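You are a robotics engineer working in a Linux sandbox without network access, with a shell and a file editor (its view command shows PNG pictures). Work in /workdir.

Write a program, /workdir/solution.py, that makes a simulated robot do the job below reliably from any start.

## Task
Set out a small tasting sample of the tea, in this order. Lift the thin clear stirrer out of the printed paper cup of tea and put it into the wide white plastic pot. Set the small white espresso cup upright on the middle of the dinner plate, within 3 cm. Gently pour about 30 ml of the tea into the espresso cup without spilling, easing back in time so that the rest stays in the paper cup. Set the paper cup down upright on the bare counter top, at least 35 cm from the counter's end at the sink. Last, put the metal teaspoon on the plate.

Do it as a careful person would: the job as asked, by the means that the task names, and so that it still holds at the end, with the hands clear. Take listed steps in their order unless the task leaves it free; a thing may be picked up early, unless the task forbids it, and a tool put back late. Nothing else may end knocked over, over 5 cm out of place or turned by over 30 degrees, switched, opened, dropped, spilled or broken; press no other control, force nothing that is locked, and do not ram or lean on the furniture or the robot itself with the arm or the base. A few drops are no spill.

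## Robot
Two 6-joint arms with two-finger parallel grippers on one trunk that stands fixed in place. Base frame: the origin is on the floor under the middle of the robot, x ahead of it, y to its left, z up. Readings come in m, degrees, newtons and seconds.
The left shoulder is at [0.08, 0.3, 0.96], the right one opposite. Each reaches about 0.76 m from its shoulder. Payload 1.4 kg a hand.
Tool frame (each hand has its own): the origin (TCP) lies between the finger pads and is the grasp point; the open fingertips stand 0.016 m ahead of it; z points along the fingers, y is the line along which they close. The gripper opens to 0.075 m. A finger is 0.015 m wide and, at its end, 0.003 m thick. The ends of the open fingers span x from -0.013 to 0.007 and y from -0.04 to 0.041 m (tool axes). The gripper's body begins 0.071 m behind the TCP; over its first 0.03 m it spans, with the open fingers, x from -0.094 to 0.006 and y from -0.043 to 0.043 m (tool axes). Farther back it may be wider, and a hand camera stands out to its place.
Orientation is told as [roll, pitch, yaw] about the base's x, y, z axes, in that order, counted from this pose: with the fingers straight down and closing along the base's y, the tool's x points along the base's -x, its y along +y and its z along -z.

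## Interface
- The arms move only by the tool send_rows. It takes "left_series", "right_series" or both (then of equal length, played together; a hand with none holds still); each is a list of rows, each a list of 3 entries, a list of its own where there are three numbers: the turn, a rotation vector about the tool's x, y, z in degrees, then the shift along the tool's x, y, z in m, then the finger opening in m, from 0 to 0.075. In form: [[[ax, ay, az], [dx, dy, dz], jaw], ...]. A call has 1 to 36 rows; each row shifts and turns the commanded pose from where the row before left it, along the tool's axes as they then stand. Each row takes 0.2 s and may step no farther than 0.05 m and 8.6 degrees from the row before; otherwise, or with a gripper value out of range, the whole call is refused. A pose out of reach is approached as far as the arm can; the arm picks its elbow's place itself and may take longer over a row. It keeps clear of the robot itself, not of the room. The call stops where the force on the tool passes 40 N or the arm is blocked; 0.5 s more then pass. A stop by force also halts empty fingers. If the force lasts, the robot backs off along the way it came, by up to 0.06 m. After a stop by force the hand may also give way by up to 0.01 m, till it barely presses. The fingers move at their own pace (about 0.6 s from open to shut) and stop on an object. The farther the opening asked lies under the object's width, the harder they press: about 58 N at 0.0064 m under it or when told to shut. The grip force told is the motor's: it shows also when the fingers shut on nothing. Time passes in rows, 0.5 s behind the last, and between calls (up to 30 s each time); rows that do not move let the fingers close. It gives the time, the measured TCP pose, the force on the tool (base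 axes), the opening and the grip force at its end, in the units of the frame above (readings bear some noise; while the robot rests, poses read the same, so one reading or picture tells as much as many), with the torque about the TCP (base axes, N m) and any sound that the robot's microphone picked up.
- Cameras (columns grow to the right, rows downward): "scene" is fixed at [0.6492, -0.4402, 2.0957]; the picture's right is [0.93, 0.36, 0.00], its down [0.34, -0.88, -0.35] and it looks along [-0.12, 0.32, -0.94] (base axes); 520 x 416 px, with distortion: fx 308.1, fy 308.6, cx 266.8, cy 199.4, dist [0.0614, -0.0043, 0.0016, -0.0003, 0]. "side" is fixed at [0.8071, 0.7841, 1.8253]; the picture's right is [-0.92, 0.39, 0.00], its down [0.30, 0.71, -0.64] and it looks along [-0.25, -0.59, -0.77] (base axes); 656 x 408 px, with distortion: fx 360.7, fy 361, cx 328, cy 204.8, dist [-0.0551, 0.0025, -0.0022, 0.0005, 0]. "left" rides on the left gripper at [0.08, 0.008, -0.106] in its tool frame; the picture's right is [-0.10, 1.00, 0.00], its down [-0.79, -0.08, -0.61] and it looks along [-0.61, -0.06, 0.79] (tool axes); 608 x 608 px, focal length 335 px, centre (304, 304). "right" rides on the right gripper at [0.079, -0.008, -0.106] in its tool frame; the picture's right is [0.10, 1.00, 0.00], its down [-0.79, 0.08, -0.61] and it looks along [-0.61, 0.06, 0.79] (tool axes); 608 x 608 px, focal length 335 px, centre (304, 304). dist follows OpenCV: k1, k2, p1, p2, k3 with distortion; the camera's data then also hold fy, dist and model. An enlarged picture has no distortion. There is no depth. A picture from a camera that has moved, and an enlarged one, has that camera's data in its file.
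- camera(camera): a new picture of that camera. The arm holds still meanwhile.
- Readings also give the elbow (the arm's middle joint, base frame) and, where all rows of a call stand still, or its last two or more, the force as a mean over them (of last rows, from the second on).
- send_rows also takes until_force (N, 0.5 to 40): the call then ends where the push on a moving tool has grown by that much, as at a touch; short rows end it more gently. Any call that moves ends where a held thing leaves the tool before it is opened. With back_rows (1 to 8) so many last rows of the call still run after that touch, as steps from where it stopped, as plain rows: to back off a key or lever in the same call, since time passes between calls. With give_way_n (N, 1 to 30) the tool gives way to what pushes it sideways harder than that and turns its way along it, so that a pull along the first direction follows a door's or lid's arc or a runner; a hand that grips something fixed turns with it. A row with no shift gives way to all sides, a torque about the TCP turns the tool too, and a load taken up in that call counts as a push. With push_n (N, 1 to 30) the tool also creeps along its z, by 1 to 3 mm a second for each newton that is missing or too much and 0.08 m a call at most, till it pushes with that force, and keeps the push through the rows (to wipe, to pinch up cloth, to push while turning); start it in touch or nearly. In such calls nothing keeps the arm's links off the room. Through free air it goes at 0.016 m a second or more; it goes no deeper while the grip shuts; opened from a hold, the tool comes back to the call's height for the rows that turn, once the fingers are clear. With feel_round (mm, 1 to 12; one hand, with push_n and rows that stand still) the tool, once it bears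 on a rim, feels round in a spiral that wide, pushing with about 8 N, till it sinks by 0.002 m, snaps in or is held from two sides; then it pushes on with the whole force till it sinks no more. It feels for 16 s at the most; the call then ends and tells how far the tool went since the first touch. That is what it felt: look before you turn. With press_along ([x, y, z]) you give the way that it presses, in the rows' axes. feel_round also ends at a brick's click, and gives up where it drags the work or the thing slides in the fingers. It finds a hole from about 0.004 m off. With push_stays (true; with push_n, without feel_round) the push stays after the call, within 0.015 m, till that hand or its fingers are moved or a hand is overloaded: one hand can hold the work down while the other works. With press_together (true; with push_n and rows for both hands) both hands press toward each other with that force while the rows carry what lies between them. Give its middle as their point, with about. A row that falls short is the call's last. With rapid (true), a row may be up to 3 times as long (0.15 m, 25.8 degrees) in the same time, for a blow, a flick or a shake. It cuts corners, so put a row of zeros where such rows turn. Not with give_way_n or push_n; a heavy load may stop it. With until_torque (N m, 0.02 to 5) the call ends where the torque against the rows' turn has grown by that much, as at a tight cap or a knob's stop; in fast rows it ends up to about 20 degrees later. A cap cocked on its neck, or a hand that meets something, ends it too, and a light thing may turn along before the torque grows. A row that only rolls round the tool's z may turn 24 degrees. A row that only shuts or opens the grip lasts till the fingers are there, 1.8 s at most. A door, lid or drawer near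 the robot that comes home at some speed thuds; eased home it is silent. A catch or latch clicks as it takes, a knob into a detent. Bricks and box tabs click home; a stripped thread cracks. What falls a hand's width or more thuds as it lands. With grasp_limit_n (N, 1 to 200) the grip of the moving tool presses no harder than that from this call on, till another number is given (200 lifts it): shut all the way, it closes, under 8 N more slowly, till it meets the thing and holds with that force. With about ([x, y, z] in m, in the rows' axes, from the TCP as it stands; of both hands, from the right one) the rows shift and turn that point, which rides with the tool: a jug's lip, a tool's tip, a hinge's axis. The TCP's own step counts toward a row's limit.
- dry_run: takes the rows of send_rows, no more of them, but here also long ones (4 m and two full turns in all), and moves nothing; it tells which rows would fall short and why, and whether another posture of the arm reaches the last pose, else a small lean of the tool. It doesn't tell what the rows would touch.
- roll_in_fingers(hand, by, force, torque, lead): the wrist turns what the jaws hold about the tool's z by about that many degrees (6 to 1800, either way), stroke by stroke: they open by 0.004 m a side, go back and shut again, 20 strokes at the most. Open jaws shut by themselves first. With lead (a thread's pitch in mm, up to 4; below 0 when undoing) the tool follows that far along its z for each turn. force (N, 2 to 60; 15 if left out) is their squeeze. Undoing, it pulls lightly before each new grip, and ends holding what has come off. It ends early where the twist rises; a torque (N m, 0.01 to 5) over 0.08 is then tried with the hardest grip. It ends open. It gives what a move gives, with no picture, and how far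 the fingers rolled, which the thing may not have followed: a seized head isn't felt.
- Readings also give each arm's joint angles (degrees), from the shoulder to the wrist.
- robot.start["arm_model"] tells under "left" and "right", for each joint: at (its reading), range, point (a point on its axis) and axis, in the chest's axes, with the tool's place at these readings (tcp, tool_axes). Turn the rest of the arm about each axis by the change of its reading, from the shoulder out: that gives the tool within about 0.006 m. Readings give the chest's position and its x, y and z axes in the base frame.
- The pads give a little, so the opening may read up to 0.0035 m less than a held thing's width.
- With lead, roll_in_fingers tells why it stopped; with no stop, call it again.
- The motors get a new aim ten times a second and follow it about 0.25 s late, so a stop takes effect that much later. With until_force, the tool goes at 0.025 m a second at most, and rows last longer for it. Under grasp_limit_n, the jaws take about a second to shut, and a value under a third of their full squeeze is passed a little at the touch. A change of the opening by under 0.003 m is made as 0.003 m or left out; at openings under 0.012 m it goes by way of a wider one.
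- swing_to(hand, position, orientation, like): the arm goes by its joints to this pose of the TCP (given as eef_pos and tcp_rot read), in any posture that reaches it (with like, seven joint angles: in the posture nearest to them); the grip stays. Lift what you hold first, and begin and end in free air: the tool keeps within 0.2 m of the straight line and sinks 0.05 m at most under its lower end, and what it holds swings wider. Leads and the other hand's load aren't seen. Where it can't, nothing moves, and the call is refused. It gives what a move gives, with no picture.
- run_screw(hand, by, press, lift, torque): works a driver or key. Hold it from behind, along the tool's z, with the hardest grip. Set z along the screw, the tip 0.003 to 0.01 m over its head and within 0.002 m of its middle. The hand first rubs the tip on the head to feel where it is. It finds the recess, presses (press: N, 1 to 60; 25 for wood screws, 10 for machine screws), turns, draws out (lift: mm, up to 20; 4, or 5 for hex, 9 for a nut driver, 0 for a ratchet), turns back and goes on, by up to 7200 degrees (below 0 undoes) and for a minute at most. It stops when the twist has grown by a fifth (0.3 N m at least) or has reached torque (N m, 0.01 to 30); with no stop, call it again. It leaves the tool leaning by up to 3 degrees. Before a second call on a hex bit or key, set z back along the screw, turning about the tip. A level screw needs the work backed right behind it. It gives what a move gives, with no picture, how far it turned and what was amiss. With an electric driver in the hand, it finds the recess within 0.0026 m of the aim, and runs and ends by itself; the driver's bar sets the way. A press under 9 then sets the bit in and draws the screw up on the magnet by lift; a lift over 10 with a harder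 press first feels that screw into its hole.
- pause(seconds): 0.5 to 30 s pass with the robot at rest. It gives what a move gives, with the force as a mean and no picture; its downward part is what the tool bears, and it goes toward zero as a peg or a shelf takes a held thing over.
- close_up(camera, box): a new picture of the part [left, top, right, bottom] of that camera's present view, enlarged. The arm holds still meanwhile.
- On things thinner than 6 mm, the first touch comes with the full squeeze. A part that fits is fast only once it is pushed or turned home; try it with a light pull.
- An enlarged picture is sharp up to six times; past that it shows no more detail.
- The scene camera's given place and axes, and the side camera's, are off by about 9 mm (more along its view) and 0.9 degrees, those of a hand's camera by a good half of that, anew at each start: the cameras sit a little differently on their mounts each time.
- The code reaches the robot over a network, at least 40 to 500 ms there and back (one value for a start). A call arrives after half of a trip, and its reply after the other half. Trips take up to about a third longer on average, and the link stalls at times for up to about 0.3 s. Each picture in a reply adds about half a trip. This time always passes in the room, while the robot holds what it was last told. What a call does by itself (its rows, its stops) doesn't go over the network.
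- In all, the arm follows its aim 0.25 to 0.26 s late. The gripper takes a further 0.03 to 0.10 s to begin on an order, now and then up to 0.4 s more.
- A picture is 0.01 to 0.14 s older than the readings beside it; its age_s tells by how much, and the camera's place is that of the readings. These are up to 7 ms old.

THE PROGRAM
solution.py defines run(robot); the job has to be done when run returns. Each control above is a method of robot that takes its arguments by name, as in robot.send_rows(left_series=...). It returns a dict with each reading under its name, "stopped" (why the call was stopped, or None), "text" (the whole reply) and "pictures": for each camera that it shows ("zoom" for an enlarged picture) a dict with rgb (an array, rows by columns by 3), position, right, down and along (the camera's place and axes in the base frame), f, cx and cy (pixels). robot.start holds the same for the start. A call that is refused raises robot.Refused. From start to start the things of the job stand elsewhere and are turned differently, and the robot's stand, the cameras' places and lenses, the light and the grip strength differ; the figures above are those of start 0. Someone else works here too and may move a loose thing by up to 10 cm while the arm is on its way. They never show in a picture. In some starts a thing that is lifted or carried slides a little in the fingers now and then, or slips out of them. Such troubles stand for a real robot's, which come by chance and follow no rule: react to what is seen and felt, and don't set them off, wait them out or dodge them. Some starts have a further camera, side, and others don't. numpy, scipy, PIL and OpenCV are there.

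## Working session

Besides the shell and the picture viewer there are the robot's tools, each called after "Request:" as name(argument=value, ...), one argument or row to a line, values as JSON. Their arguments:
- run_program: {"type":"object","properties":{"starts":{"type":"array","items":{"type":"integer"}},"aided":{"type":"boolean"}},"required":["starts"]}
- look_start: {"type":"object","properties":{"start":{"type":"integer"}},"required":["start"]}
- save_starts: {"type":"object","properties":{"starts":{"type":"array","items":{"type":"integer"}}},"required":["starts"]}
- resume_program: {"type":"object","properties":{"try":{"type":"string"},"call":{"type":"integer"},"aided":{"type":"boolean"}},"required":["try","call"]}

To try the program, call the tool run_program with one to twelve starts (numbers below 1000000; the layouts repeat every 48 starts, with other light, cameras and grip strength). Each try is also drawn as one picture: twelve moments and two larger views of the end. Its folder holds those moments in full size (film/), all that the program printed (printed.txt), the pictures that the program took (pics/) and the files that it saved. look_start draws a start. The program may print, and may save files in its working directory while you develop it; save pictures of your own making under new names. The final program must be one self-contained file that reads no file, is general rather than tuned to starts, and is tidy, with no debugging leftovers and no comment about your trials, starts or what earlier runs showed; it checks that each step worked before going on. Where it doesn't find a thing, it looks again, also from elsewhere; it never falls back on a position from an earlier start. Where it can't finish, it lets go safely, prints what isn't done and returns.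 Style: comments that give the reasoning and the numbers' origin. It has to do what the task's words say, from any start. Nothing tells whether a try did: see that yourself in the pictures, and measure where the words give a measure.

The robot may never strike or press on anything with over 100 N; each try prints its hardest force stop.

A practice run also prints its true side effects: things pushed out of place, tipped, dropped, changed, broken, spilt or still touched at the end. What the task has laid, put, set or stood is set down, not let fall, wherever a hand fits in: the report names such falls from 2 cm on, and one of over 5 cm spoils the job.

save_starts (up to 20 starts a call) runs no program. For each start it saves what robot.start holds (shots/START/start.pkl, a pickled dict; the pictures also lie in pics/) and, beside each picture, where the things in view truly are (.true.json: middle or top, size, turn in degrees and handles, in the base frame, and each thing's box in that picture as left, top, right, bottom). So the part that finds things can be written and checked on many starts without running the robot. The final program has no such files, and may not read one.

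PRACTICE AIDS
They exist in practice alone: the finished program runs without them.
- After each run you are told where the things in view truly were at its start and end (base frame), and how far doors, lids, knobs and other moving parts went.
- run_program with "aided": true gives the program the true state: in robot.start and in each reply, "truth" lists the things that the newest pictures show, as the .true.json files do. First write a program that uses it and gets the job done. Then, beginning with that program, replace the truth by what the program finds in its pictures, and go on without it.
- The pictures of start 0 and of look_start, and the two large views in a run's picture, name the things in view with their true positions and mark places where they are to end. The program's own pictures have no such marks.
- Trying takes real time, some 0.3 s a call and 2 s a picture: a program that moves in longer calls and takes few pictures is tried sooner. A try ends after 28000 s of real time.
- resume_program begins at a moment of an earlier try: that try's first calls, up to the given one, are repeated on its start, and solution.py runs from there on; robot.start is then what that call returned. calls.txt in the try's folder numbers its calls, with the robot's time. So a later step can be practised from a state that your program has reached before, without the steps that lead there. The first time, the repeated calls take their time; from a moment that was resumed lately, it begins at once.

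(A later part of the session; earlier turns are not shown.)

```bash
cd /workdir && ls && wc -l src/*.py && cat src/a_vision.py
```

```text
build.py
bundle.py
c1.txt
ctx.py
dry.py
dryA.txt
dryB.txt
ed.py
em.py
em2.py
ex.py
f5.py
fake.py
fmt.py
lg.py
m.py
mk5.py
old_vision.py
pics
pl.py
rec.pkl
replay.py
rp
runs
shots
solution.py
src
src_v11
start0
t.py
t2.py
tools.py
ts.py
   292 src/a_vision.py
   222 src/b_things.py
   372 src/c_arm.py
   206 src/d_survey.py
   281 src/e_plan.py
   401 src/f_job.py
    42 src/p2.py
    96 src/p3.py
    48 src/p4.py
    32 src/p5.py
    36 src/p6.py
    60 src/probe_base.py
     1 src/truthtab.py
    71 src/z_debug.py
  2160 total
import copy
from collections import namedtuple
from contextlib import suppress

import cv2
import numpy as np
from scipy.spatial.transform import Rotation

# ---------------------------------------------------------------------------- geometry
# Lengths are in metres, angles in degrees. A pose is a 4 x 4 matrix; most functions
# also take stacks of them, so that thousands of candidates are weighed at once.

UP = np.array([0.0, 0.0, 1.0])
COUNTER = 0.85                              # height of the counter top over the floor
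FINGERS_DOWN = np.diag([-1.0, 1.0, -1.0])   # the tool's axes at roll = pitch = yaw = 0


class Trouble(Exception):
    """A step went wrong in a way that a fresh look and another attempt may mend."""


def unit(v):
    return v / np.linalg.norm(v, axis=-1, keepdims=True)


def turn(rotvec):
    """Rotation matrices from rotation vectors in radians."""
    rotvec = np.asarray(rotvec, float)
    return Rotation.from_rotvec(rotvec.reshape(-1, 3)).as_matrix().reshape(rotvec.shape + (3,))


def rotvec_of(matrix):
    return Rotation.from_matrix(matrix.reshape(-1, 3, 3)).as_rotvec().reshape(matrix.shape[:-1])


def about(axis, degrees):
    """Rotation matrices about the x (0), y (1) or z (2) axis."""
    return turn(np.radians(degrees)[..., None] * np.eye(3)[axis])


def heading(degrees):
    a = np.radians(degrees)
    return np.stack([np.cos(a), np.sin(a), 0 * a], -1)


def bearing(v):
    return np.degrees(np.arctan2(v[..., 1], v[..., 0]))


def wrap(degrees):
    return (degrees + 180) % 360 - 180


def rigid(rotation=np.eye(3), place=np.zeros(3)):
    place = np.asarray(place, float)
    pose = np.zeros(np.broadcast_shapes(rotation.shape[:-2], place.shape[:-1]) + (4, 4))
    pose[..., :3, :3], pose[..., :3, 3], pose[..., 3, 3] = rotation, place, 1
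    return pose


def shifted(pose, by):
    return rigid(pose[..., :3, :3], pose[..., :3, 3] + by)


def carry(pose, points):
    """Points (n x 3) of a pose's own frame in the frame that the pose is told in."""
    return points @ np.swapaxes(pose[..., :3, :3], -1, -2) + pose[..., None, :3, 3]


def pointing(azimuth, pitch):
    """Tool axes with the fingers `pitch` under the horizontal and closing level."""
    return about(2, azimuth) @ about(1, np.asarray(pitch) - 90.0) @ FINGERS_DOWN


def tilt_of(pose):
    return np.degrees(np.arccos(np.clip(pose[..., 2, 2], -1, 1)))


def turn_between(a, b):
    return np.degrees(np.linalg.norm(rotvec_of(a[:3, :3].T @ b[:3, :3])))


def combinations(*choices):
    """Every combination of the choices, as one flat array for each."""
    return [g.ravel() for g in np.meshgrid(*[np.asarray(c, float) for c in choices], indexing="ij")]


# ---------------------------------------------------------------------------- pictures

class View:
    """A picture with its camera. `clear` is zero where the picture is not to be used."""

    def __init__(self, picture):
        self.rgb = picture["rgb"]
        self.size = np.array(self.rgb.shape[1::-1])
        self.eye = np.asarray(picture["position"], float)
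        self.axes = np.array([picture["right"], picture["down"], picture["along"]], float)
        self.focal = np.array([picture["f"], picture.get("fy", picture["f"])], float)
        self.centre = np.array([picture["cx"], picture["cy"]], float) - 0.5   # to pixel indices
        self.dist = picture.get("dist")
        lab = cv2.cvtColor(self.rgb.astype(np.float32) / 255, cv2.COLOR_RGB2Lab)
        self.lab = cv2.GaussianBlur(lab, (0, 0), 0.8)
        self.clear = np.ones(self.rgb.shape[:2], np.float32)

    def moved(self, pose):
        """The same picture with its camera told in another frame."""
        other = copy.copy(self)
        other.eye = pose[:3, :3] @ self.eye + pose[:3, 3]
        other.axes = self.axes @ pose[:3, :3].T
        return other

    def project(self, points):
        c = (points - self.eye) @ self.axes.T
        xy = np.clip(c[..., :2] / np.maximum(c[..., 2:], 1e-4), -3, 3)
        if self.dist is not None:
            k1, k2, p1, p2, k3 = self.dist
            x, y = xy[..., 0], xy[..., 1]
            r2 = np.minimum(x * x + y * y, 2)
            k = 1 + r2 * (k1 + r2 * (k2 + r2 * k3))
            xy = np.stack([x * k + 2 * p1 * x * y + p2 * (r2 + 2 * x * x),
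                           y * k + 2 * p2 * x * y + p1 * (r2 + 2 * y * y)], -1)
        return xy * self.focal + self.centre

    def on_level(self, px, height):
        """Where the rays through these pixels of an undistorted picture meet a level plane."""
        rays = np.insert((px - self.centre) / self.focal, 2, 1, axis=-1) @ self.axes
        return self.eye + rays * (height - self.eye[2]) / rays[..., 2:]

    def box(self, middle, zoom):
        """The part of the picture around a pixel that is to be enlarged so many times."""
        half = self.size / zoom / 2
        middle = np.clip(middle, half, self.size - half)
        return np.r_[middle - half, middle + half].round().astype(int).tolist()

    def without(self, *hulls, rim=3):
        """The same picture with the convex hull of each point set, plus `rim` pixels, masked."""
        other = copy.copy(self)
        other.clear = self.clear.copy()
        for points in hulls:
            points = points[(points - self.eye) @ self.axes[2] > 0.01]
            if len(points) > 2:
                hull = cv2.convexHull(self.project(points).round().astype(np.int32))
                cv2.fillConvexPoly(other.clear, hull, 0)
                cv2.polylines(other.clear, [hull], True, 0, 2 * rim + 1)
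        return other


def sample(image, px):
    """Bilinear values of the image at pixel places (... x n x 2); zero outside it."""
    rows = px.reshape(-1, px.shape[-2], 2).astype(np.float32)
    step = 30000   # cv2.remap takes under 32768 rows
    out = [cv2.remap(image, rows[k:k + step], None, cv2.INTER_LINEAR) for k in range(0, len(rows), step)]
    return np.concatenate(out).reshape(px.shape[:-1] + image.shape[2:])


# An outline is a pair of arrays: points, and the direction of the edge at each of them.

def join(outlines):
    return tuple(np.concatenate(part) for part in zip(*outlines))


def placed(outline, pose):
    return carry(pose, outline[0]), outline[1] @ np.swapaxes(pose[..., :3, :3], -1, -2)


def circle(radius, height, count):
    radial = heading((np.arange(count) + 0.5) * 360 / count)
    return radius * radial + height * UP, np.cross(UP, radial)


def polyline(corners, counts):
    parts = []
    for a, b, n in zip(corners[:-1], corners[1:], counts):
        share = (np.arange(n)[:, None] + 0.5) / n
        parts.append((a + share * (b - a), unit(b - a) + 0 * share))
    return join(parts)


def band(line, half_width, eye):
    """The two edges of a thin rod along the outline `line`, as seen from `eye`."""
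    points, along = line
    side = half_width * unit(np.cross(along, eye - points))
    return np.concatenate([points + side, points - side], -2), np.concatenate([along, along], -2)


def pixel_normals(view, outline):
    px = view.project(outline[0])
    along = unit(view.project(outline[0] + 1e-4 * outline[1]) - px + 1e-12)
    return px, along[..., ::-1] * [1, -1]


def doubled(v):
    """Directions as doubled angles, so that light-on-dark and dark-on-light edges agree."""
    return np.stack([v[..., 0] ** 2 - v[..., 1] ** 2, 2 * v[..., 0] * v[..., 1]], -1)


def edge_field(view, blur):
    """The edges' doubled directions. Their length saturates at about one Lab unit a pixel,
    so a faint true edge counts like a loud one."""
    lab = cv2.GaussianBlur(view.lab, (0, 0), blur)
    slope = np.stack([cv2.Sobel(lab, -1, dx, 1 - dx, scale=blur / 8) for dx in (1, 0)], -1)
    return doubled(slope).sum(2) * (view.clear / ((slope ** 2).sum((2, 3)) + 1.0))[..., None]


def agreement(view, field, outline):
    """How well each point of the outline lies on an edge that runs its way (-1 to 1)."""
    px, normal = pixel_normals(view, outline)
    return (sample(field, px) * doubled(normal)).sum(-1)


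def edge_match(view, outline, shifts, blur):
    """The mean agreement of the outline when moved by each of the (small) shifts."""
    field, across = edge_field(view, blur), doubled(pixel_normals(view, outline)[1])
    scores = [(sample(field, view.project(outline[0] + part[:, None])) * across).sum(-1).mean(-1)
              for part in np.array_split(shifts, len(shifts) // 4000 + 1)]
    return np.concatenate(scores)


def nearest_edges(view, px, normal, reach):
    """Offset and weight of the likeliest edge within `reach` pixels across each outline point."""
    grid = px[:, None] + np.arange(-reach - 2, reach + 3.0)[:, None] * normal[:, None]
    side = 1.5 * normal[:, None, ::-1] * [1, -1]
    lab = sum(sample(view.lab, grid + k * side) for k in (-1, 0, 1)) / 3
    clear = np.minimum(sample(view.clear, grid + side), sample(view.clear, grid - side)) > 0.99
    step = np.linalg.norm(lab[:, 2:] - lab[:, :-2], axis=-1) / 2 * (clear[:, 2:] & clear[:, :-2])
    before, here, after = step[:, :-2], step[:, 1:-1], step[:, 2:]
    offsets = np.arange(-reach, reach + 1.0)
    worth = (here > before) * (here >= after) * (before > 0) * (after > 0) * here ** 2 / (here ** 2 + 1)
    best = np.argmax(worth * np.exp(-(offsets / reach) ** 2), axis=1)
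    i = np.arange(len(px)), best
    fine = 0.5 * (before[i] - after[i]) / np.minimum(before[i] - 2 * here[i] + after[i], -1e-6)
    seen = clear[:, reach + 2]
    return offsets[best] + np.clip(fine, -0.5, 0.5), worth[i] * seen, seen


Fit = namedtuple("Fit", "x found seen doubt")


def fit(view, outline_at, start, spread, reaches=(6, 4, 3, 2, 2)):
    """Finds the x, expected within about `spread` of zero, that lays outline_at(x) on the edges.

    Also tells how well each point found its edge (0 to 1), which points were in sight, and
    the covariance that is left, in units of the spread.
    """
    x, spread = np.array(start, float), np.asarray(spread, float)
    for reach in reaches:
        px, normal = pixel_normals(view, outline_at(x))
        offset, weight, seen = nearest_edges(view, px, normal, reach)
        slope = np.stack([((view.project(outline_at(x + d)[0]) - px) * normal).sum(1)
                          for d in 0.01 * np.diag(spread)], 1) / 0.01
        z = np.zeros(len(x))
        for _ in range(6):
            # Neighbouring points share their errors, so each counts as a quarter of a one-pixel reading.
            w = 0.25 * weight / (1 + ((offset - slope @ z) / (0.35 * reach)) ** 2) ** 2
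            doubt = np.linalg.inv((slope.T * w) @ slope + np.eye(len(x)))
            z = doubt @ ((slope.T * w) @ offset - x / spread)
        x = x + z * spread
    return Fit(x, weight * (np.abs(offset - slope @ z) < 1.5), seen, doubt)


def rough_fit(view, outline_at, spread):
    """A start for `fit`, sought over 3.5 times the spread.

    Only a few blends of the unknowns shift the outline by much. A lattice over those is tried,
    as coarse and blurred as need be, and then ever finer ones around its best points.
    """
    spread = np.asarray(spread, float)
    px, normal = pixel_normals(view, outline_at(0 * spread))
    motions = np.stack([view.project(outline_at(d)[0]) - px for d in 0.01 * np.diag(spread)]) / 0.01
    _, sizes, blends = np.linalg.svd((motions * normal).sum(-1).T / np.sqrt(len(px)), full_matrices=False)
    few = slice(None, None, len(px) // 200 + 1)
    px, across, motions = px[few], doubled(normal[few]), np.tensordot(blends, motions[:, few], 1)
    step = 1.3   # pixels
    while np.prod(2 * (3.5 * sizes // step) + 1) > 50000:
        step *= 1.15
    best, counts = np.zeros((1, len(sizes))), 3.5 * sizes // step
    while step > 0.9:
        lattice = np.stack(combinations(*[np.arange(-n, n + 1) * step / size for n, size in zip(counts, sizes)]), 1)
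        tries, field = (best[:, None] + lattice).reshape(-1, len(sizes)), edge_field(view, 0.7 * step)
        match = np.concatenate([np.tensordot(sample(field, px + np.tensordot(part, motions, 1)), across, 2)
                                for part in np.array_split(tries, len(tries) // 4000 + 1)]) / len(px)
        best = tries[np.argsort(0.003 * (tries ** 2).sum(1) - match)[:40]]
        step /= 2
        counts = (2 * sizes > step).astype(int)
    return best[0] @ blends * spread


def box_of_shifts(view, across, step, depth=0.0, depth_step=1.0):
    """Shifts on a grid in the camera's axes."""
    side = np.arange(-round(across / step), round(across / step) + 1) * step
    deep = np.arange(-round(depth / depth_step), round(depth / depth_step) + 1) * depth_step
    return np.stack(combinations(side, side, deep), 1) @ view.axes
```

```bash
cd /workdir && cat src/b_things.py
```

```text
# ---------------------------------------------------------------------------- the things
# Shapes were measured in enlarged pictures and agree with the things' overall sizes to 1 mm.
# A thing's own frame has its origin under its middle, z up; `pose` is where it is believed to be.

FINGERTIP = np.array([0.007, 0.0, 0.016])   # the corner that is lowest when the fingers slant down


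class Thing:
    name, pose = "", None
    radius = 0.0      # of the circle that it fills on the counter
    turns = (0.0,)    # the turns about z that a search has to try
    hull = None       # points whose convex hull encloses it
    seen = False      # whether the last look found it,
    view = None       # and in which close-up
    sure = 0.55       # the share of its edges that has to show; look-alikes reach 0.35

    opening, parting = 0.075, 0.075   # between the fingers on the way in, and on the way out
    shut, squeeze = 0.0, 20           # the opening asked and the newtons allowed in the grip
    widths = (-1, 1)                  # what such a grip can read
    approach = (0.0, 0.0)             # how far back and up from the grasp the last straight move begins

    @property
    def place(self):
        return self.pose[:3, 3]

    def outline(self, eye):
        """Its edges in its own frame, as seen from `eye` in that frame."""
        raise NotImplementedError

    def edges(self, eye, pose=None):
        """Its edges in the room, as seen from `eye`."""
        pose = self.pose if pose is None else pose
        return placed(self.outline(pose[:3, :3].T @ (eye - pose[:3, 3])), pose)

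    def sign(self):
        """Outlines that show from every side and all have to be there, for searching the counter."""
        return [self.outline(UP)]

    def grasps(self):
        """Tool poses that can take it, its pose in the tool's frame after each, and a cost for each."""
        raise NotImplementedError

    def posts(self):
        """Upright cylinders (x, y, radius, top) that enclose it where it stands."""
        return [(x, y, 0.006, z) for x, y, z in carry(self.pose, self.hull)]


class Vessel(Thing):
    """A round vessel; `profile` lists (outer radius, height) from its foot to its rim."""
    profile = None
    wall = 0.0        # the rim's thickness
    inset = 0.0       # how far within the profile its hollow lies,
    floor = 0.003     # and how high that begins
    give = 0.0        # the share by which each newton of grip narrows it

    def __init__(self):
        self.radius, self.height = self.profile[-1]
        self.hull = np.vstack([circle(self.inside(z) + self.inset, z, 16)[0] for z in np.linspace(0, self.height, 9)])

    def inside(self, height):
        return np.interp(height, self.profile[:, 1], self.profile[:, 0]) - self.inset

    def holds(self, level, tilt=0.0):
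        """Millilitres under a level surface that meets the wall's low side at this height."""
        z, step = np.linspace(self.floor, level, 400, retstep=True)
        r = self.inside(z)
        # Each slice is wet beyond a chord, whose distance from the axis shrinks toward the floor.
        chord = np.clip((self.inside(level) - (level - z) / np.tan(np.radians(tilt) + 1e-9)) / r, -1, 1)
        return 1e6 * step * (r * r * (np.arccos(chord) - chord * np.sqrt(1 - chord ** 2))).sum()

    def tilt_that_leaves(self, millilitres):
        tilts = np.arange(85.0, 0, -1)
        return np.interp(millilitres, [self.holds(self.height, t) for t in tilts], tilts)

    def outline(self, eye):
        steps = np.diff(self.profile, axis=0)
        normals = np.vstack([[0, -1], unit(np.c_[steps[:, 1], -steps[:, 0]]), [0, 1]])
        parts = []
        for k, (r, z) in enumerate(self.profile):
            points, along = circle(r, z, int(r / 0.0005))   # a point every 3 mm
            out = np.cross(along, UP)
            below, above = (((n[0] * out + n[1] * UP) * (eye - points)).sum(1) > 0 for n in normals[k:k + 2])
            if k == len(steps):
                # On the near side the rim shows against the inside, so its inner edge is the clear one.
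                points = points - self.wall * out * (below & above)[:, None]
                shows = below | above
            else:
                shows = below != above
                parts += self.flanks(eye, k, normals[k + 1])
            parts.append((points[shows], along[shows]))
        return join(parts)

    def flanks(self, eye, k, normal):
        """The two lines along which the view grazes the wall between rings k and k + 1."""
        (r0, z0), (r1, z1) = self.profile[k:k + 2]
        cos = (normal[0] * r0 - normal[1] * (eye[2] - z0)) / (normal[0] * np.hypot(*eye[:2]) + 1e-9)
        if abs(cos) >= 1:
            return []
        lines = [np.array([r0 * out + z0 * UP, r1 * out + z1 * UP])
                 for out in heading(bearing(eye) + np.array([1, -1]) * np.degrees(np.arccos(cos)))]
        return [polyline(ends, [int(np.linalg.norm(np.cross(ends[1] - ends[0], unit(eye))) / 0.003) + 1])
                for ends in lines]

    def sign(self):
        return [circle(self.radius, self.height, 72)]

    def shows(self, points, eye):
        """Which points in or over it an eye above sees clear of the rim."""
        over_rim = points[..., 2] - self.place[2] - self.height
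        at_rim = points - (eye - points) * (over_rim / (eye - points)[..., 2])[..., None]
        out = np.linalg.norm((at_rim - self.place)[..., :2], axis=-1) - self.radius
        return (out < -self.wall - 0.0015) | ((out > 0.0015) & (over_rim > 0))

    def posts(self):
        return [(*self.place[:2], self.radius, self.place[2] + self.height)]


class Pot(Vessel):
    name, profile, wall, inset = "plastic pot", np.array([(0.036, 0), (0.0452, 0.0615)]), 0.0025, 0.0025


class PaperCup(Vessel):
    name, profile, wall, inset = "paper cup", np.array([(0.0234, 0), (0.0348, 0.0884)]), 0.0008, 0.0022
    give = 0.0097
    # It is 64.5 mm wide at the pads and yields 1.6 N a millimetre, so 56 mm asks for about 11 N.
    shut, widths, approach = 0.056, (0.05, 0.068), (0.065, 0.01)

    def grasps(self):
        """From the side, with the fingers flat enough to leave the front of the rim free to pour.
        The flatter grasp is higher up, for the camera under the hand. Its x then points ahead."""
        azimuth, pitch = combinations(np.arange(0, 360, 7.5), [25, 30])
        own = rigid(pointing(0.0, pitch), [-0.006, 0, 0] + np.interp(pitch, [25, 30], [0.057, 0.052])[:, None] * UP)
        return rigid(about(2, azimuth), self.place) @ own, np.linalg.inv(own), 0.3 * (pitch < 30)


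class EspressoCup(Vessel):
    """Its handle, 7 mm thick, lies along its own x and reaches 51 mm from the axis."""
    name, wall, inset = "espresso cup", 0.0034, 0.0039
    profile = np.array([(0.0176, 0), (0.0278, 0.0204), (0.0308, 0.0556)])
    handle = polyline(np.array([[0.033, 0, 0.0455], [0.042, 0, 0.0465], [0.0475, 0, 0.039],
                                [0.0455, 0, 0.027], [0.037, 0, 0.02]]), [6, 5, 4, 3])
    widths, approach = (0.052, 0.064), (0.045, 0.035)

    def grasps(self):
        """Round its body, with the handle between the fingers or well ahead of their tips."""
        azimuth, pitch = combinations(np.r_[-48:49:6, 156:205:6], [28, 32, 37, 43, 50])
        height = np.interp(pitch, [28, 37], [0.048, 0.04])
        own = rigid(pointing(azimuth, pitch), height[:, None] * UP - 0.004 * heading(azimuth))
        near_finger = np.where(azimuth < 90, azimuth / 48, (azimuth - 180) / 24)
        return self.pose @ own, np.linalg.inv(own), 0.3 * near_finger ** 4 + 0.1 * ((pitch - 38) / 10) ** 2

    def posts(self):
        return super().posts() + [(*(self.place + out * self.pose[:3, 0])[:2], 0.005, self.place[2] + 0.05)
                                  for out in (0.036, 0.046)]


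class Plate(Thing):
    name, radius, height = "dinner plate", 0.12, 0.024
    floor = 0.005   # height of its flat middle
    hull = circle(radius, 0.02, 24)[0]

    def outline(self, eye):
        """Its edge and both sides of the blue line."""
        return join([circle(0.1197, 0.0201, 120), circle(0.1113, 0.0195, 70), circle(0.1073, 0.0191, 70)])

    def surface(self, points, radius=0.0):
        """How high it stands within `radius` of these points: flat out to 72 mm, then a raised border."""
        out = np.linalg.norm((points - self.place)[..., :2], axis=-1)
        out = np.clip(self.radius, out - radius, out + radius)
        return COUNTER + np.interp(out, [0.072, 0.088, 0.12, 0.125], [self.floor, 0.017, 0.023, 0])

    def posts(self):
        return []


class Spoon(Thing):
    """140 mm long with its bowl toward its own x; the handle arches up to the neck."""
    name, radius, turns = "teaspoon", 0.02, np.arange(0, 360, 6.0)
    side = np.array([[-0.07, 0.002, 0.003], [-0.066, 0.0045, 0.003], [-0.045, 0.0045, 0.002],
                     [-0.02, 0.0037, 0.007], [0.0, 0.003, 0.011], [0.022, 0.0023, 0.013]])
    bowl = heading(np.arange(-160, 161, 20.0)) @ [[0.0225, 0, -0.002], [0, 0.0145, 0], [0, 0, 0]] + [0.0475, 0, 0.0095]
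    hull = np.vstack([side, side * [1, -1, 1], bowl[::2], [[0.0475, 0, 0.0]]])
    opening, parting, widths, approach = 0.034, 0.022, (0.001, 0.012), (0.01, 0.04)
    sure = 0.38       # it mirrors the counter, so stretches of its edge fade

    def sign(self):
        return [join([polyline(self.side * [1, y, 1], [1, 10, 12, 10, 10]) for y in (1, -1)]),
                polyline(self.bowl, [3] * 16)]

    def outline(self, eye):
        return join(self.sign())

    def grasps(self):
        """Near its balance, from either end, with the fingertips down on the counter. Fingers that
        come askew turn it into line as they shut, so its grip is the same as without."""
        end, along, askew, pitch = combinations([0, 180], [-0.004, -0.02], [-30, -15, 0, 15, 30], [40, 45, 52, 60, 70, 80])
        pinch, axes = along[:, None] * [1, 0, 0], pointing(end, pitch)
        own = rigid(axes, -axes @ FINGERTIP - 0.003 * heading(end))
        return (self.pose @ rigid(about(2, askew), pinch) @ own, np.linalg.inv(shifted(own, pinch)),
                0.1 * ((pitch - 60) / 20) ** 2 + 0.6 * (askew / 30) ** 2 + 0.3 * (along < -0.01))


class Stirrer(Thing):
    """A strip 115 x 6 x 2 mm. Its origin is its foot, its z runs along it, its y lies level."""
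    name, length = "stirrer", 0.115
    hull = np.linspace(0, length, 13)[:, None] * UP
    opening, parting, squeeze, approach = 0.07, 0.025, 15, (0.05, 0.03)
    vessel = None     # what it stands in

    def grasps(self):
        """By its top, over the cup's mouth, about the way that it leans. Fingers that come askew
        meet over its foot and sweep its top along the rim, so that the foot does not shove the cup."""
        askew, pitch = combinations(np.arange(-45, 46, 7.5), [20, 28, 35, 45])
        azimuth, slant = bearing(self.pose[:3, 2]) + askew, tilt_of(self.pose)
        sweep = self.length * np.sin(np.radians(slant)) * np.sin(np.radians(askew))
        excess = sweep - np.clip(sweep, -0.022, 0.022)   # the open fingers have to pass it with 13 mm to spare
        held = rigid(about(2, azimuth) @ about(1, slant), self.place - excess[:, None] * heading(azimuth + 90))
        pinch = held[:, :3, 3] + (self.length - 0.003) * held[:, :3, 2] - 0.004 * heading(azimuth)
        tools = rigid(pointing(azimuth, pitch), pinch)
        return tools, np.linalg.inv(tools) @ held, 0.8 * (askew / 45) ** 2 + 0.2 * ((pitch - 35) / 15) ** 2
```

```bash
cd /workdir && cat src/c_arm.py
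```

```text
# ---------------------------------------------------------------------------- the arms
# Link sizes are those of robot.start["arm_model"], reduced to a closed form: a turntable, three
# parallel hinges and a wrist whose last two axes meet.
SHOULDER_OUT, UPPER_ARM, FOREARM, FOREARM_BEND, WRIST_LINK = 0.02, 0.2639, 0.2522, 13.78, 0.074
WRIST = np.array([-0.044, 0.0, -0.1663])   # where the last two axes meet, in the tool's frame
CAMERA, CAMERA_AXES = np.array([0.08, 0.0, -0.106]), np.array([[0, 1, 0], [-0.79, 0, -0.61], [-0.61, 0, 0.79]])
LINK_RADIUS, OPEN = 0.04, 0.075

# The hand as balls (x, y, z, radius) in the tool's frame, from side views of it. A finger's y
# counts from its pad. The hand's camera is a 2 cm cube on a rod and hangs lowest when the fingers point ahead.
FINGER_BALLS = np.array([
    [0.005, 0.001, 0.014, 0.002], [-0.004, 0.001, 0.014, 0.002], [0.003, 0.003, -0.002, 0.004],
    [-0.014, 0.003, 0.0, 0.004], [0.0, 0.006, -0.02, 0.007], [-0.026, 0.006, -0.02, 0.007],
    [-0.004, 0.012, -0.048, 0.012], [-0.035, 0.012, -0.046, 0.012], [-0.06, 0.012, -0.056, 0.011],
    [-0.082, 0.012, -0.061, 0.01]])
BODY_BALLS = np.array(
    [[x, y, -0.083, 0.016] for x in (-0.008, -0.044, -0.08) for y in (-0.032, 0, 0.032)]
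    + [[-0.044, 0, -0.125, 0.033], [-0.044, 0, -0.166, 0.042], [0.092, 0, -0.122, 0.016]]
    + [[x, 0, -0.126, 0.008] for x in (0.0, 0.025, 0.05, 0.07)])

# A finger's silhouette in the hand's camera: outer edge, tip, inner edge.
FINGER_EDGE = np.array([[0.007, 0.0197, -0.04], [0.007, 0.0076, -0.011], [0.007, 0.0027, 0.016],
                        [0.007, 0.0001, 0.016], [-0.006, 0.0001, 0.0157], [-0.031, 0.0009, -0.015],
                        [-0.0433, 0.0017, -0.03]])
FINGER_BASE = np.array([[x, y, -0.062] for x in (0.008, -0.06) for y in (0.0, 0.027)])
PALM = np.array([[x, y, z] for x in (0.008, -0.09) for y in (-0.066, 0.066) for z in (-0.063, -0.09)])


def both_fingers(points, opening):
    out = points + np.eye(points.shape[1])[1] * opening / 2
    return out, out * (1 - 2 * np.eye(points.shape[1])[1])


def straight(start, end, count=12):
    """Poses along a straight line and an even turn, both ends included."""
    share = np.linspace(0, 1, count)[:, None]
    spin = rotvec_of(start[:3, :3].T @ end[:3, :3])
    return rigid(start[:3, :3] @ turn(share * spin), start[:3, 3] + share * (end[:3, 3] - start[:3, 3]))


def backed(poses, back, up):
    """Tool poses drawn back level, against the way that the fingers point, and raised."""
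    ahead = (poses[..., :3, 2] - 0.2 * poses[..., :3, 0]) * [1, 1, 0]   # x tells when the fingers point down
    return shifted(poses, up * UP - back * unit(ahead))


class Misreading:
    """How the arms truly lie against their readings, as a Kalman filter's mean and covariance.

    A shift (m) and a turn of the trunk in the map and an offset for each joint (degrees) account
    for all postures to 1.5 mm and 0.3 degrees. The shift is mostly the scene camera's own error.
    """
    SPREAD = np.array([0.02, 0.02, 0.004, 0.7, 0.9, 0.9] + [0.6, 0.7, 0.8, 2.5, 2.5, 2.5] * 2)
    DRIFT = np.array([0.002, 0.002, 0.001, 0.05, 0.05, 0.05] + [0.1, 0.1, 0.1, 0.3, 0.3, 0.3] * 2)   # look to look
    CHEST = np.array([0.0, 0.0, 0.96])

    def __init__(self):
        self.mean, self.doubt = 0 * self.SPREAD, np.diag(self.SPREAD ** 2)

    def trunk(self, error):
        return rigid(turn(np.radians(error[..., 3:6])), error[..., :3] + self.CHEST) @ rigid(place=-self.CHEST)

    def widen(self):
        """After a look that found nothing, the belief itself may be at fault."""
        self.doubt += np.diag((0.25 * self.SPREAD) ** 2)


class Arm:
    """One arm. Its poses are told as they truly are, in the frame of the map."""

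    def __init__(self, cell, side):
        self.cell, self.side = cell, side
        self.sign = 1 if side == "right" else -1
        model, chest = cell.robot.start["arm_model"][side], cell.robot.start["chest position"]
        self.root = np.array([*model["point"][0][:2], model["point"][1][2]]) + chest
        self.limits = np.delete(model["range"], 2, axis=0)   # the third entry is no joint
        self.error = cell.misreading
        self.own = np.arange(6) + (6 if side == "right" else 12)   # its joints' entries there
        self.calibrated = False
        self.mount = None          # correction of the camera's place on the hand, once measured
        self.command = self.reading()
        self.jaw = OPEN
        self.exit = None           # how far back and up it has to go to be clear of a thing
        self.load = None           # the thing held,
        self.grip = None           # and its pose in the tool's frame

    # -- where it is

    def told(self, what):
        return self.cell.readings[f"{self.side}_{what}"]

    def reading(self):
        angles = Rotation.from_euler("xyz", self.told("tcp_rot"), degrees=True)
        return rigid(angles.as_matrix() @ FINGERS_DOWN, self.told("eef_pos"))

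    def from_readings(self, poses, error=None):
        error = self.error.mean if error is None else error
        return self.error.trunk(error) @ self.forward(self.inverse(poses)[0] + error[..., self.own])

    def to_readings(self, poses):
        return self.forward(self.solve(poses)[0])

    @property
    def pose(self):
        return self.from_readings(self.reading())

    def azimuth_of(self, place):
        return bearing(place - self.root)

    # -- kinematics

    def solve(self, poses):
        """Joint readings, and the slack: the least of degrees to a joint's end and millimetres to full stretch."""
        joints, slack = self.inverse(np.linalg.inv(self.error.trunk(self.error.mean)) @ poses)
        joints = joints - self.error.mean[self.own]
        return joints, np.minimum(slack, np.minimum(joints - self.limits[:, 0], self.limits[:, 1] - joints).min(-1))

    def inverse(self, poses):
        """The same for a faultless arm whose joints have no ends."""
        wrist = poses[..., :3, 3] + poses[..., :3, :3] @ WRIST - self.root
        swing = bearing(wrist)
        axes = about(2, -swing) @ poses[..., :3, :3]
        sideways = np.degrees(np.arcsin(np.clip(axes[..., 1, 2], -1, 1)))
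        dip = np.degrees(np.arctan2(-axes[..., 0, 2], -axes[..., 2, 2]))
        rest = np.swapaxes(about(1, dip) @ about(0, sideways) @ FINGERS_DOWN, -1, -2) @ axes
        out = np.hypot(wrist[..., 0], wrist[..., 1]) - SHOULDER_OUT + WRIST_LINK * np.sin(np.radians(dip))
        high = wrist[..., 2] + WRIST_LINK * np.cos(np.radians(dip))
        span = np.hypot(out, high)
        bend = np.arccos(np.clip((span ** 2 - UPPER_ARM ** 2 - FOREARM ** 2) / (2 * UPPER_ARM * FOREARM), -1, 1))
        shoulder = np.degrees(np.arctan2(out, high)
                              - np.arctan2(FOREARM * np.sin(bend), UPPER_ARM + FOREARM * np.cos(bend)))
        elbow = np.degrees(bend) + FOREARM_BEND
        joints = np.stack([self.sign * swing, shoulder, elbow, dip + 180 - shoulder - elbow,
                           90 - self.sign * sideways, self.sign * bearing(rest[..., :, 0])], -1)
        # Near the turntable's axis, and with the wrist bent far aside, small moves need fast joints.
        return joints, np.minimum.reduce([1000 * (UPPER_ARM + FOREARM - span), 72 - np.abs(sideways),
                                          1000 * (np.hypot(wrist[..., 0], wrist[..., 1]) - 0.13)])

    def skeleton(self, joints):
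        """Shoulder, elbow, end of the forearm and wrist (... x 4 x 3) of that faultless arm."""
        lean = np.radians(np.cumsum(joints[..., 1:4], -1) - [0, FOREARM_BEND, 0])
        lengths = np.array([UPPER_ARM, FOREARM, WRIST_LINK])
        out, high = (np.insert(np.cumsum(lengths * f(lean), -1), 0, 0, axis=-1) for f in (np.sin, np.cos))
        radial = heading(self.sign * joints[..., :1])
        return self.root + (out + SHOULDER_OUT)[..., None] * radial + high[..., None] * UP

    def forward(self, joints):
        axes = (about(2, self.sign * joints[..., 0]) @ about(1, joints[..., 1:4].sum(-1) - 180)
                @ about(0, self.sign * (90 - joints[..., 4])) @ FINGERS_DOWN @ about(2, self.sign * joints[..., 5]))
        return rigid(axes, self.skeleton(joints)[..., 3, :] - axes @ WRIST)

    def around(self, start, end, count=16):
        """A path that is straight as seen from the turntable; it keeps an upright load upright."""
        swings = np.linspace(*(self.azimuth_of(p[:3, 3]) for p in (start, end)), count)
        table = rigid(about(2, swings), self.root)
        return table @ straight(np.linalg.inv(table[0]) @ start, np.linalg.inv(table[-1]) @ end, count)

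    def by_joints(self, start, end, count=16):
        path = self.from_readings(self.forward(np.linspace(self.solve(start)[0], self.solve(end)[0], count)))
        return np.concatenate([start[None], path[1:-1], end[None]])

    def facing(self, azimuth, radius, height, pitch):
        """A tool pose that points straight away from the turntable."""
        return rigid(pointing(azimuth, pitch), self.root * [1, 1, 0] + radius * heading(azimuth) + height * UP)

    def balls(self, poses, opening, grips=None, load=None):
        """Balls (... x n x 4) that stand for the hand, its load and the arm's links at these poses."""
        own = np.vstack([*both_fingers(FINGER_BALLS, opening), BODY_BALLS])
        bones = self.skeleton(self.solve(poses)[0]) + self.error.mean[:3]
        links = [bones[..., k, :] + share * (bones[..., k + 1, :] - bones[..., k, :])
                 for k, count in enumerate((5, 5, 2)) for share in np.arange(count) / count]
        middles, radii = [carry(poses, own[:, :3]), np.stack(links, -2)], [own[:, 3], [LINK_RADIUS] * len(links)]
        if grips is not None:
            hull = (load or self.load).hull
            middles, radii = middles + [carry(poses @ grips, hull)], radii + [[0.001] * len(hull)]
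        middles = np.concatenate(middles, -2)
        return np.concatenate([middles, np.concatenate(radii)[:, None] + 0 * middles[..., :1]], -1)

    # -- moving

    def send(self, commands, **options):
        """Plays poses, told as readings, one to a row; returns why it stopped, or None."""
        for first in range(0, len(commands), 36):
            chain = np.concatenate([self.command[None], commands[first:first + 36]])
            steps = np.linalg.inv(chain[:-1]) @ chain[1:]
            rows = [[np.degrees(rotvec_of(s[:3, :3])).tolist(), s[:3, 3].tolist(), self.jaw] for s in steps]
            reply = self.cell.call("send_rows", **{f"{self.side}_series": rows}, **options)
            self.command = chain[-1]
            if reply["stopped"] or "out of reach" in reply["text"]:
                self.command = self.reading()   # the robot, too, drops the rest of its aim
                return reply["stopped"] or "out of reach"
        return None

    def follow(self, path, speed, spin, keep_lag):
        """Runs along a path that begins at the tool, easing in and out, at up to m/s and degrees/s.

        The soft joints leave the tool some millimetres off its command. A long move ends with the
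        command on the path; keep_lag carries the present lag along, which suits short moves.
        """
        path = self.to_readings(path)
        spins = rotvec_of(np.swapaxes(path[:-1, :3, :3], 1, 2) @ path[1:, :3, :3])
        moves = np.diff(path[:, :3, 3], axis=0)
        joint_moves = np.abs(np.diff(self.inverse(path)[0], axis=0)).max(1)
        seconds = np.maximum.reduce([np.linalg.norm(moves, axis=1) / speed, joint_moves / 70,
                                     np.degrees(np.linalg.norm(spins, axis=1)) / spin]) + 1e-6
        clock = np.r_[0, np.cumsum(seconds)]
        count = int(np.ceil(clock[-1] / 0.2)) + 2
        pace = np.minimum(np.minimum(np.arange(1, count + 1), np.arange(count, 0, -1)) / 3, 1)
        pace = np.minimum(pace * max(1, clock[-1] / 0.2 / pace.sum()), 1)
        share = np.cumsum(pace) / pace.sum()
        at = np.interp(share * clock[-1], clock, np.arange(len(path)))
        k = np.minimum(at.astype(int), len(moves) - 1)
        part = (at - k)[:, None]
        poses = rigid(path[k, :3, :3] @ turn(part * spins[k]), path[k, :3, 3] + part * moves[k])
        left = np.ones((count, 1)) if keep_lag else 1 - share[:, None]
        lag_turn = rotvec_of(path[0, :3, :3].T @ self.command[:3, :3])
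        commands = rigid(poses[:, :3, :3] @ turn(left * lag_turn),
                         poses[:, :3, 3] + left * (self.command[:3, 3] - path[0, :3, 3]))
        return self.send(commands)

    def go(self, path, speed, spin, keep_lag=False):
        """A move that has to get through."""
        stopped = self.follow(path, speed, spin, keep_lag)
        if self.load is not None and not self.holding():
            raise Trouble(f"the {self.load.name} has slipped out of the fingers")
        if stopped and stopped != "out of reach":
            raise Trouble(f"the {self.side} arm was stopped: {stopped}")

    def slide(self, goal, speed=0.08, spin=25.0, keep_lag=False):
        self.go(straight(self.pose, goal), speed, spin, keep_lag)

    def touch_down(self, goal):
        """Comes down on the goal and feels for the surface: there the tool stops following its command."""
        self.slide(goal, 0.04)
        stalls = 0
        for _ in range(8):
            before = self.pose[2, 3]
            self.slide(shifted(self.pose, -0.004 * UP), keep_lag=True)
            stalls = stalls + 1 if before - self.pose[2, 3] < 0.0015 else 0
            # Friction alone can swallow a step or two, so a stall well above the goal has to last.
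            if stalls > (0 if self.pose[2, 3] < goal[2, 3] + 0.003 else 2):
                return
        raise Trouble(f"the {self.side} hand finds nothing under it")

    def settle(self, goal, within=0.002, tries=3):
        """Works the command against the joints' friction till the tool is at the goal."""
        for _ in range(tries):
            miss = np.linalg.inv(self.pose) @ goal
            if np.linalg.norm(miss[:3, 3]) < within and np.linalg.norm(rotvec_of(miss[:3, :3])) < 0.025:
                return
            self.slide(goal, keep_lag=True)

    def set_jaw(self, opening, **options):
        self.jaw = float(opening)
        self.send(self.command[None], **options)
        return self.told("gripper_width")

    def holding(self):
        """Whether the fingers still feel their load."""
        low, high = self.load.widths
        return low < self.told("gripper_width") < high and self.told("gripper_force") > 3

    # -- looking

    def picture(self, box=None):
        """A picture of the hand's camera, or a part of it enlarged, told in the tool's frame."""
        if box is None:
            view = View(self.cell.call("camera", camera=self.side)["pictures"][self.side])
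        else:
            view = View(self.cell.call("close_up", camera=self.side, box=box)["pictures"]["zoom"])
        view = view.moved(np.linalg.inv(self.reading()))
        if self.mount is None:
            self.mount = self.measure_mount(view)
        return view.moved(self.mount).without(PALM)

    def past_fingers(self, view):
        """Such a picture told in the map, with the fingers and their load masked."""
        hulls = list(both_fingers(np.vstack([FINGER_EDGE, FINGER_BASE]), self.told("gripper_width")))
        if self.load is not None:
            hulls.append(carry(self.grip, self.load.hull))
        return view.without(*hulls).moved(self.pose)

    def measure_mount(self, view):
        """The camera sits up to 1 cm beside its given place and 2 cm before or behind it; the fingers in its picture tell."""
        points, along = polyline(FINGER_EDGE, [20, 12, 4, 8, 14, 10])
        outline = np.vstack(both_fingers(points, self.told("gripper_width"))), np.vstack(both_fingers(along, 0))
        shifts = box_of_shifts(view, 0.014, 0.001, 0.03, 0.002)
        start = np.r_[shifts[edge_match(view, outline, shifts, 1.2).argmax()], 0, 0, 0]
        x, found, *_ = fit(view, lambda x: placed(outline, rigid(turn(x[3:]), x[:3])), start, [0.008] * 6, (4, 3, 2, 2))
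        if found.mean() < 0.8:
            raise Trouble(f"the {self.side} camera does not show its fingers")
        return np.linalg.inv(rigid(turn(x[3:]), x[:3]))

    def sight(self, view, anchor=None):
        """Learns how the arm truly lies by laying the map's things on a picture of its camera.

        All but the anchor may stand 2 mm off their places. Returns the share of its edges that
        each thing in view shows; or, with nothing learnt, None if the anchor or the whole does not fit.
        """
        view, reading, pose, error = self.past_fingers(view), self.reading(), self.pose, self.error
        things = [anchor] * (anchor is not None) + [t for t in self.cell.landmarks() if t is not anchor]
        outlines = [self.in_sight(view, t, things) for t in things]
        owner = np.concatenate([np.full(len(o[0]), k) for k, o in enumerate(outlines)])
        points, along = join(outlines)
        if len(points) < 25:
            return None
        # The picture tells the tool's pose only: six blends of the errors, each of unit spread.
        doubt = error.doubt + np.diag(error.DRIFT ** 2 * np.isin(np.arange(18), np.r_[:6, self.own]))
        root = np.linalg.cholesky(doubt)
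        moves = self.from_readings(reading, error.mean + 0.01 * root.T) - pose
        blends = root @ np.linalg.svd(moves.reshape(18, 16))[0][:, :6]

        def outline_at(x):
            off = np.pad(np.resize(x[6:], (len(things), 2)), ((0, 0), (0, 1))) * [[t is not anchor] for t in things]
            true = self.from_readings(reading, error.mean + blends @ x[:6])
            return placed((points + 0.002 * off[owner], along), pose @ np.linalg.inv(true))

        start = np.pad(rough_fit(view, outline_at, np.ones(6)), (0, 2 * len(things)))
        x, found, seen, left = fit(view, outline_at, start, np.ones(len(start)), (4, 3, 2, 2))
        shares = {t: found[owner == k].sum() / seen[owner == k].sum()
                  for k, t in enumerate(things) if seen[owner == k].sum() >= 25}
        fits = shares.get(anchor, 0) > anchor.sure if anchor else found.sum() > 0.6 * max(seen.sum(), 150)
        self.cell.note("sight", self, view, outline_at(x), things[0], (fits, shares, x), self.from_readings(reading, error.mean + blends @ x[:6]))  # DEBUG
        if not fits or np.linalg.norm(x[:6]) > 5:
            return None
        error.mean, error.doubt = error.mean + blends @ x[:6], doubt - blends @ (np.eye(6) - left[:6, :6]) @ blends.T
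        self.calibrated = True
        return shares

    @staticmethod
    def in_sight(view, thing, things):
        """The part of a thing's outline that neither the hand nor a nearer vessel hides."""
        def distance(t):
            return np.linalg.norm(t.place - view.eye)

        nearer = [carry(t.pose, t.hull) for t in things if isinstance(t, Vessel) and t is not thing
                  and (distance(t) < distance(thing) or not isinstance(thing, Vessel))]
        points, along = thing.edges(view.eye)
        shows = sample(view.without(*nearer).clear, view.project(points)) > 0.99
        shows &= (points - view.eye) @ view.axes[2] > 0.02
        return points[shows], along[shows]

    def check_grip(self, view):
        """Measures how the held vessel sits in the fingers; returns whether it was seen there."""
        points, along = self.load.edges(view.eye, self.grip)
        outline = points * [1, 1 - self.load.give * self.told("gripper_force"), 1], along

        def slip(x):
            return rigid(turn(x[3:]), x[:3])

        def fitted(start, spread):
            x, found, seen, _ = fit(view, lambda x: placed(outline, slip(x)), start, spread, (4, 3, 2, 2))
            return found.sum() / max(seen.sum(), 20), x

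        share, x = fitted(np.zeros(6), [0.002, 0.002, 0.002, 0.03, 0.03, 0.03])
        if share < 0.7:
            # Between the pads it mostly slides and swings about their common axis; a knock can also roll it.
            slides = np.stack(combinations(np.arange(-12, 13) * 0.0015, np.arange(-2, 3) * 0.002, np.arange(-5, 6) * 0.003), 1)
            tries = []
            for swing, roll in np.radians(combinations(np.arange(-21, 22, 3), [-6, 0, 6])).T:
                match = edge_match(view, placed(outline, rigid(turn([0, swing, roll]))), slides, 1.5)
                match -= 0.03 * ((slides ** 2).sum(1) / 0.015 ** 2 + (swing / 0.3) ** 2 + (roll / 0.15) ** 2)
                tries.append((match.max(), *slides[match.argmax()], 0, swing, roll))
            slid = fitted(max(tries)[1:], [0.008, 0.003, 0.008, 0.03, 0.15, 0.06])
            if slid[0] > share + 0.08:
                share, x = slid
        self.cell.note("grip", self, view, placed(outline, slip(x)), self.load, share, slip(x))  # DEBUG
        if share > self.load.sure:
            self.grip = slip(x) @ self.grip
        return share > self.load.sure
```

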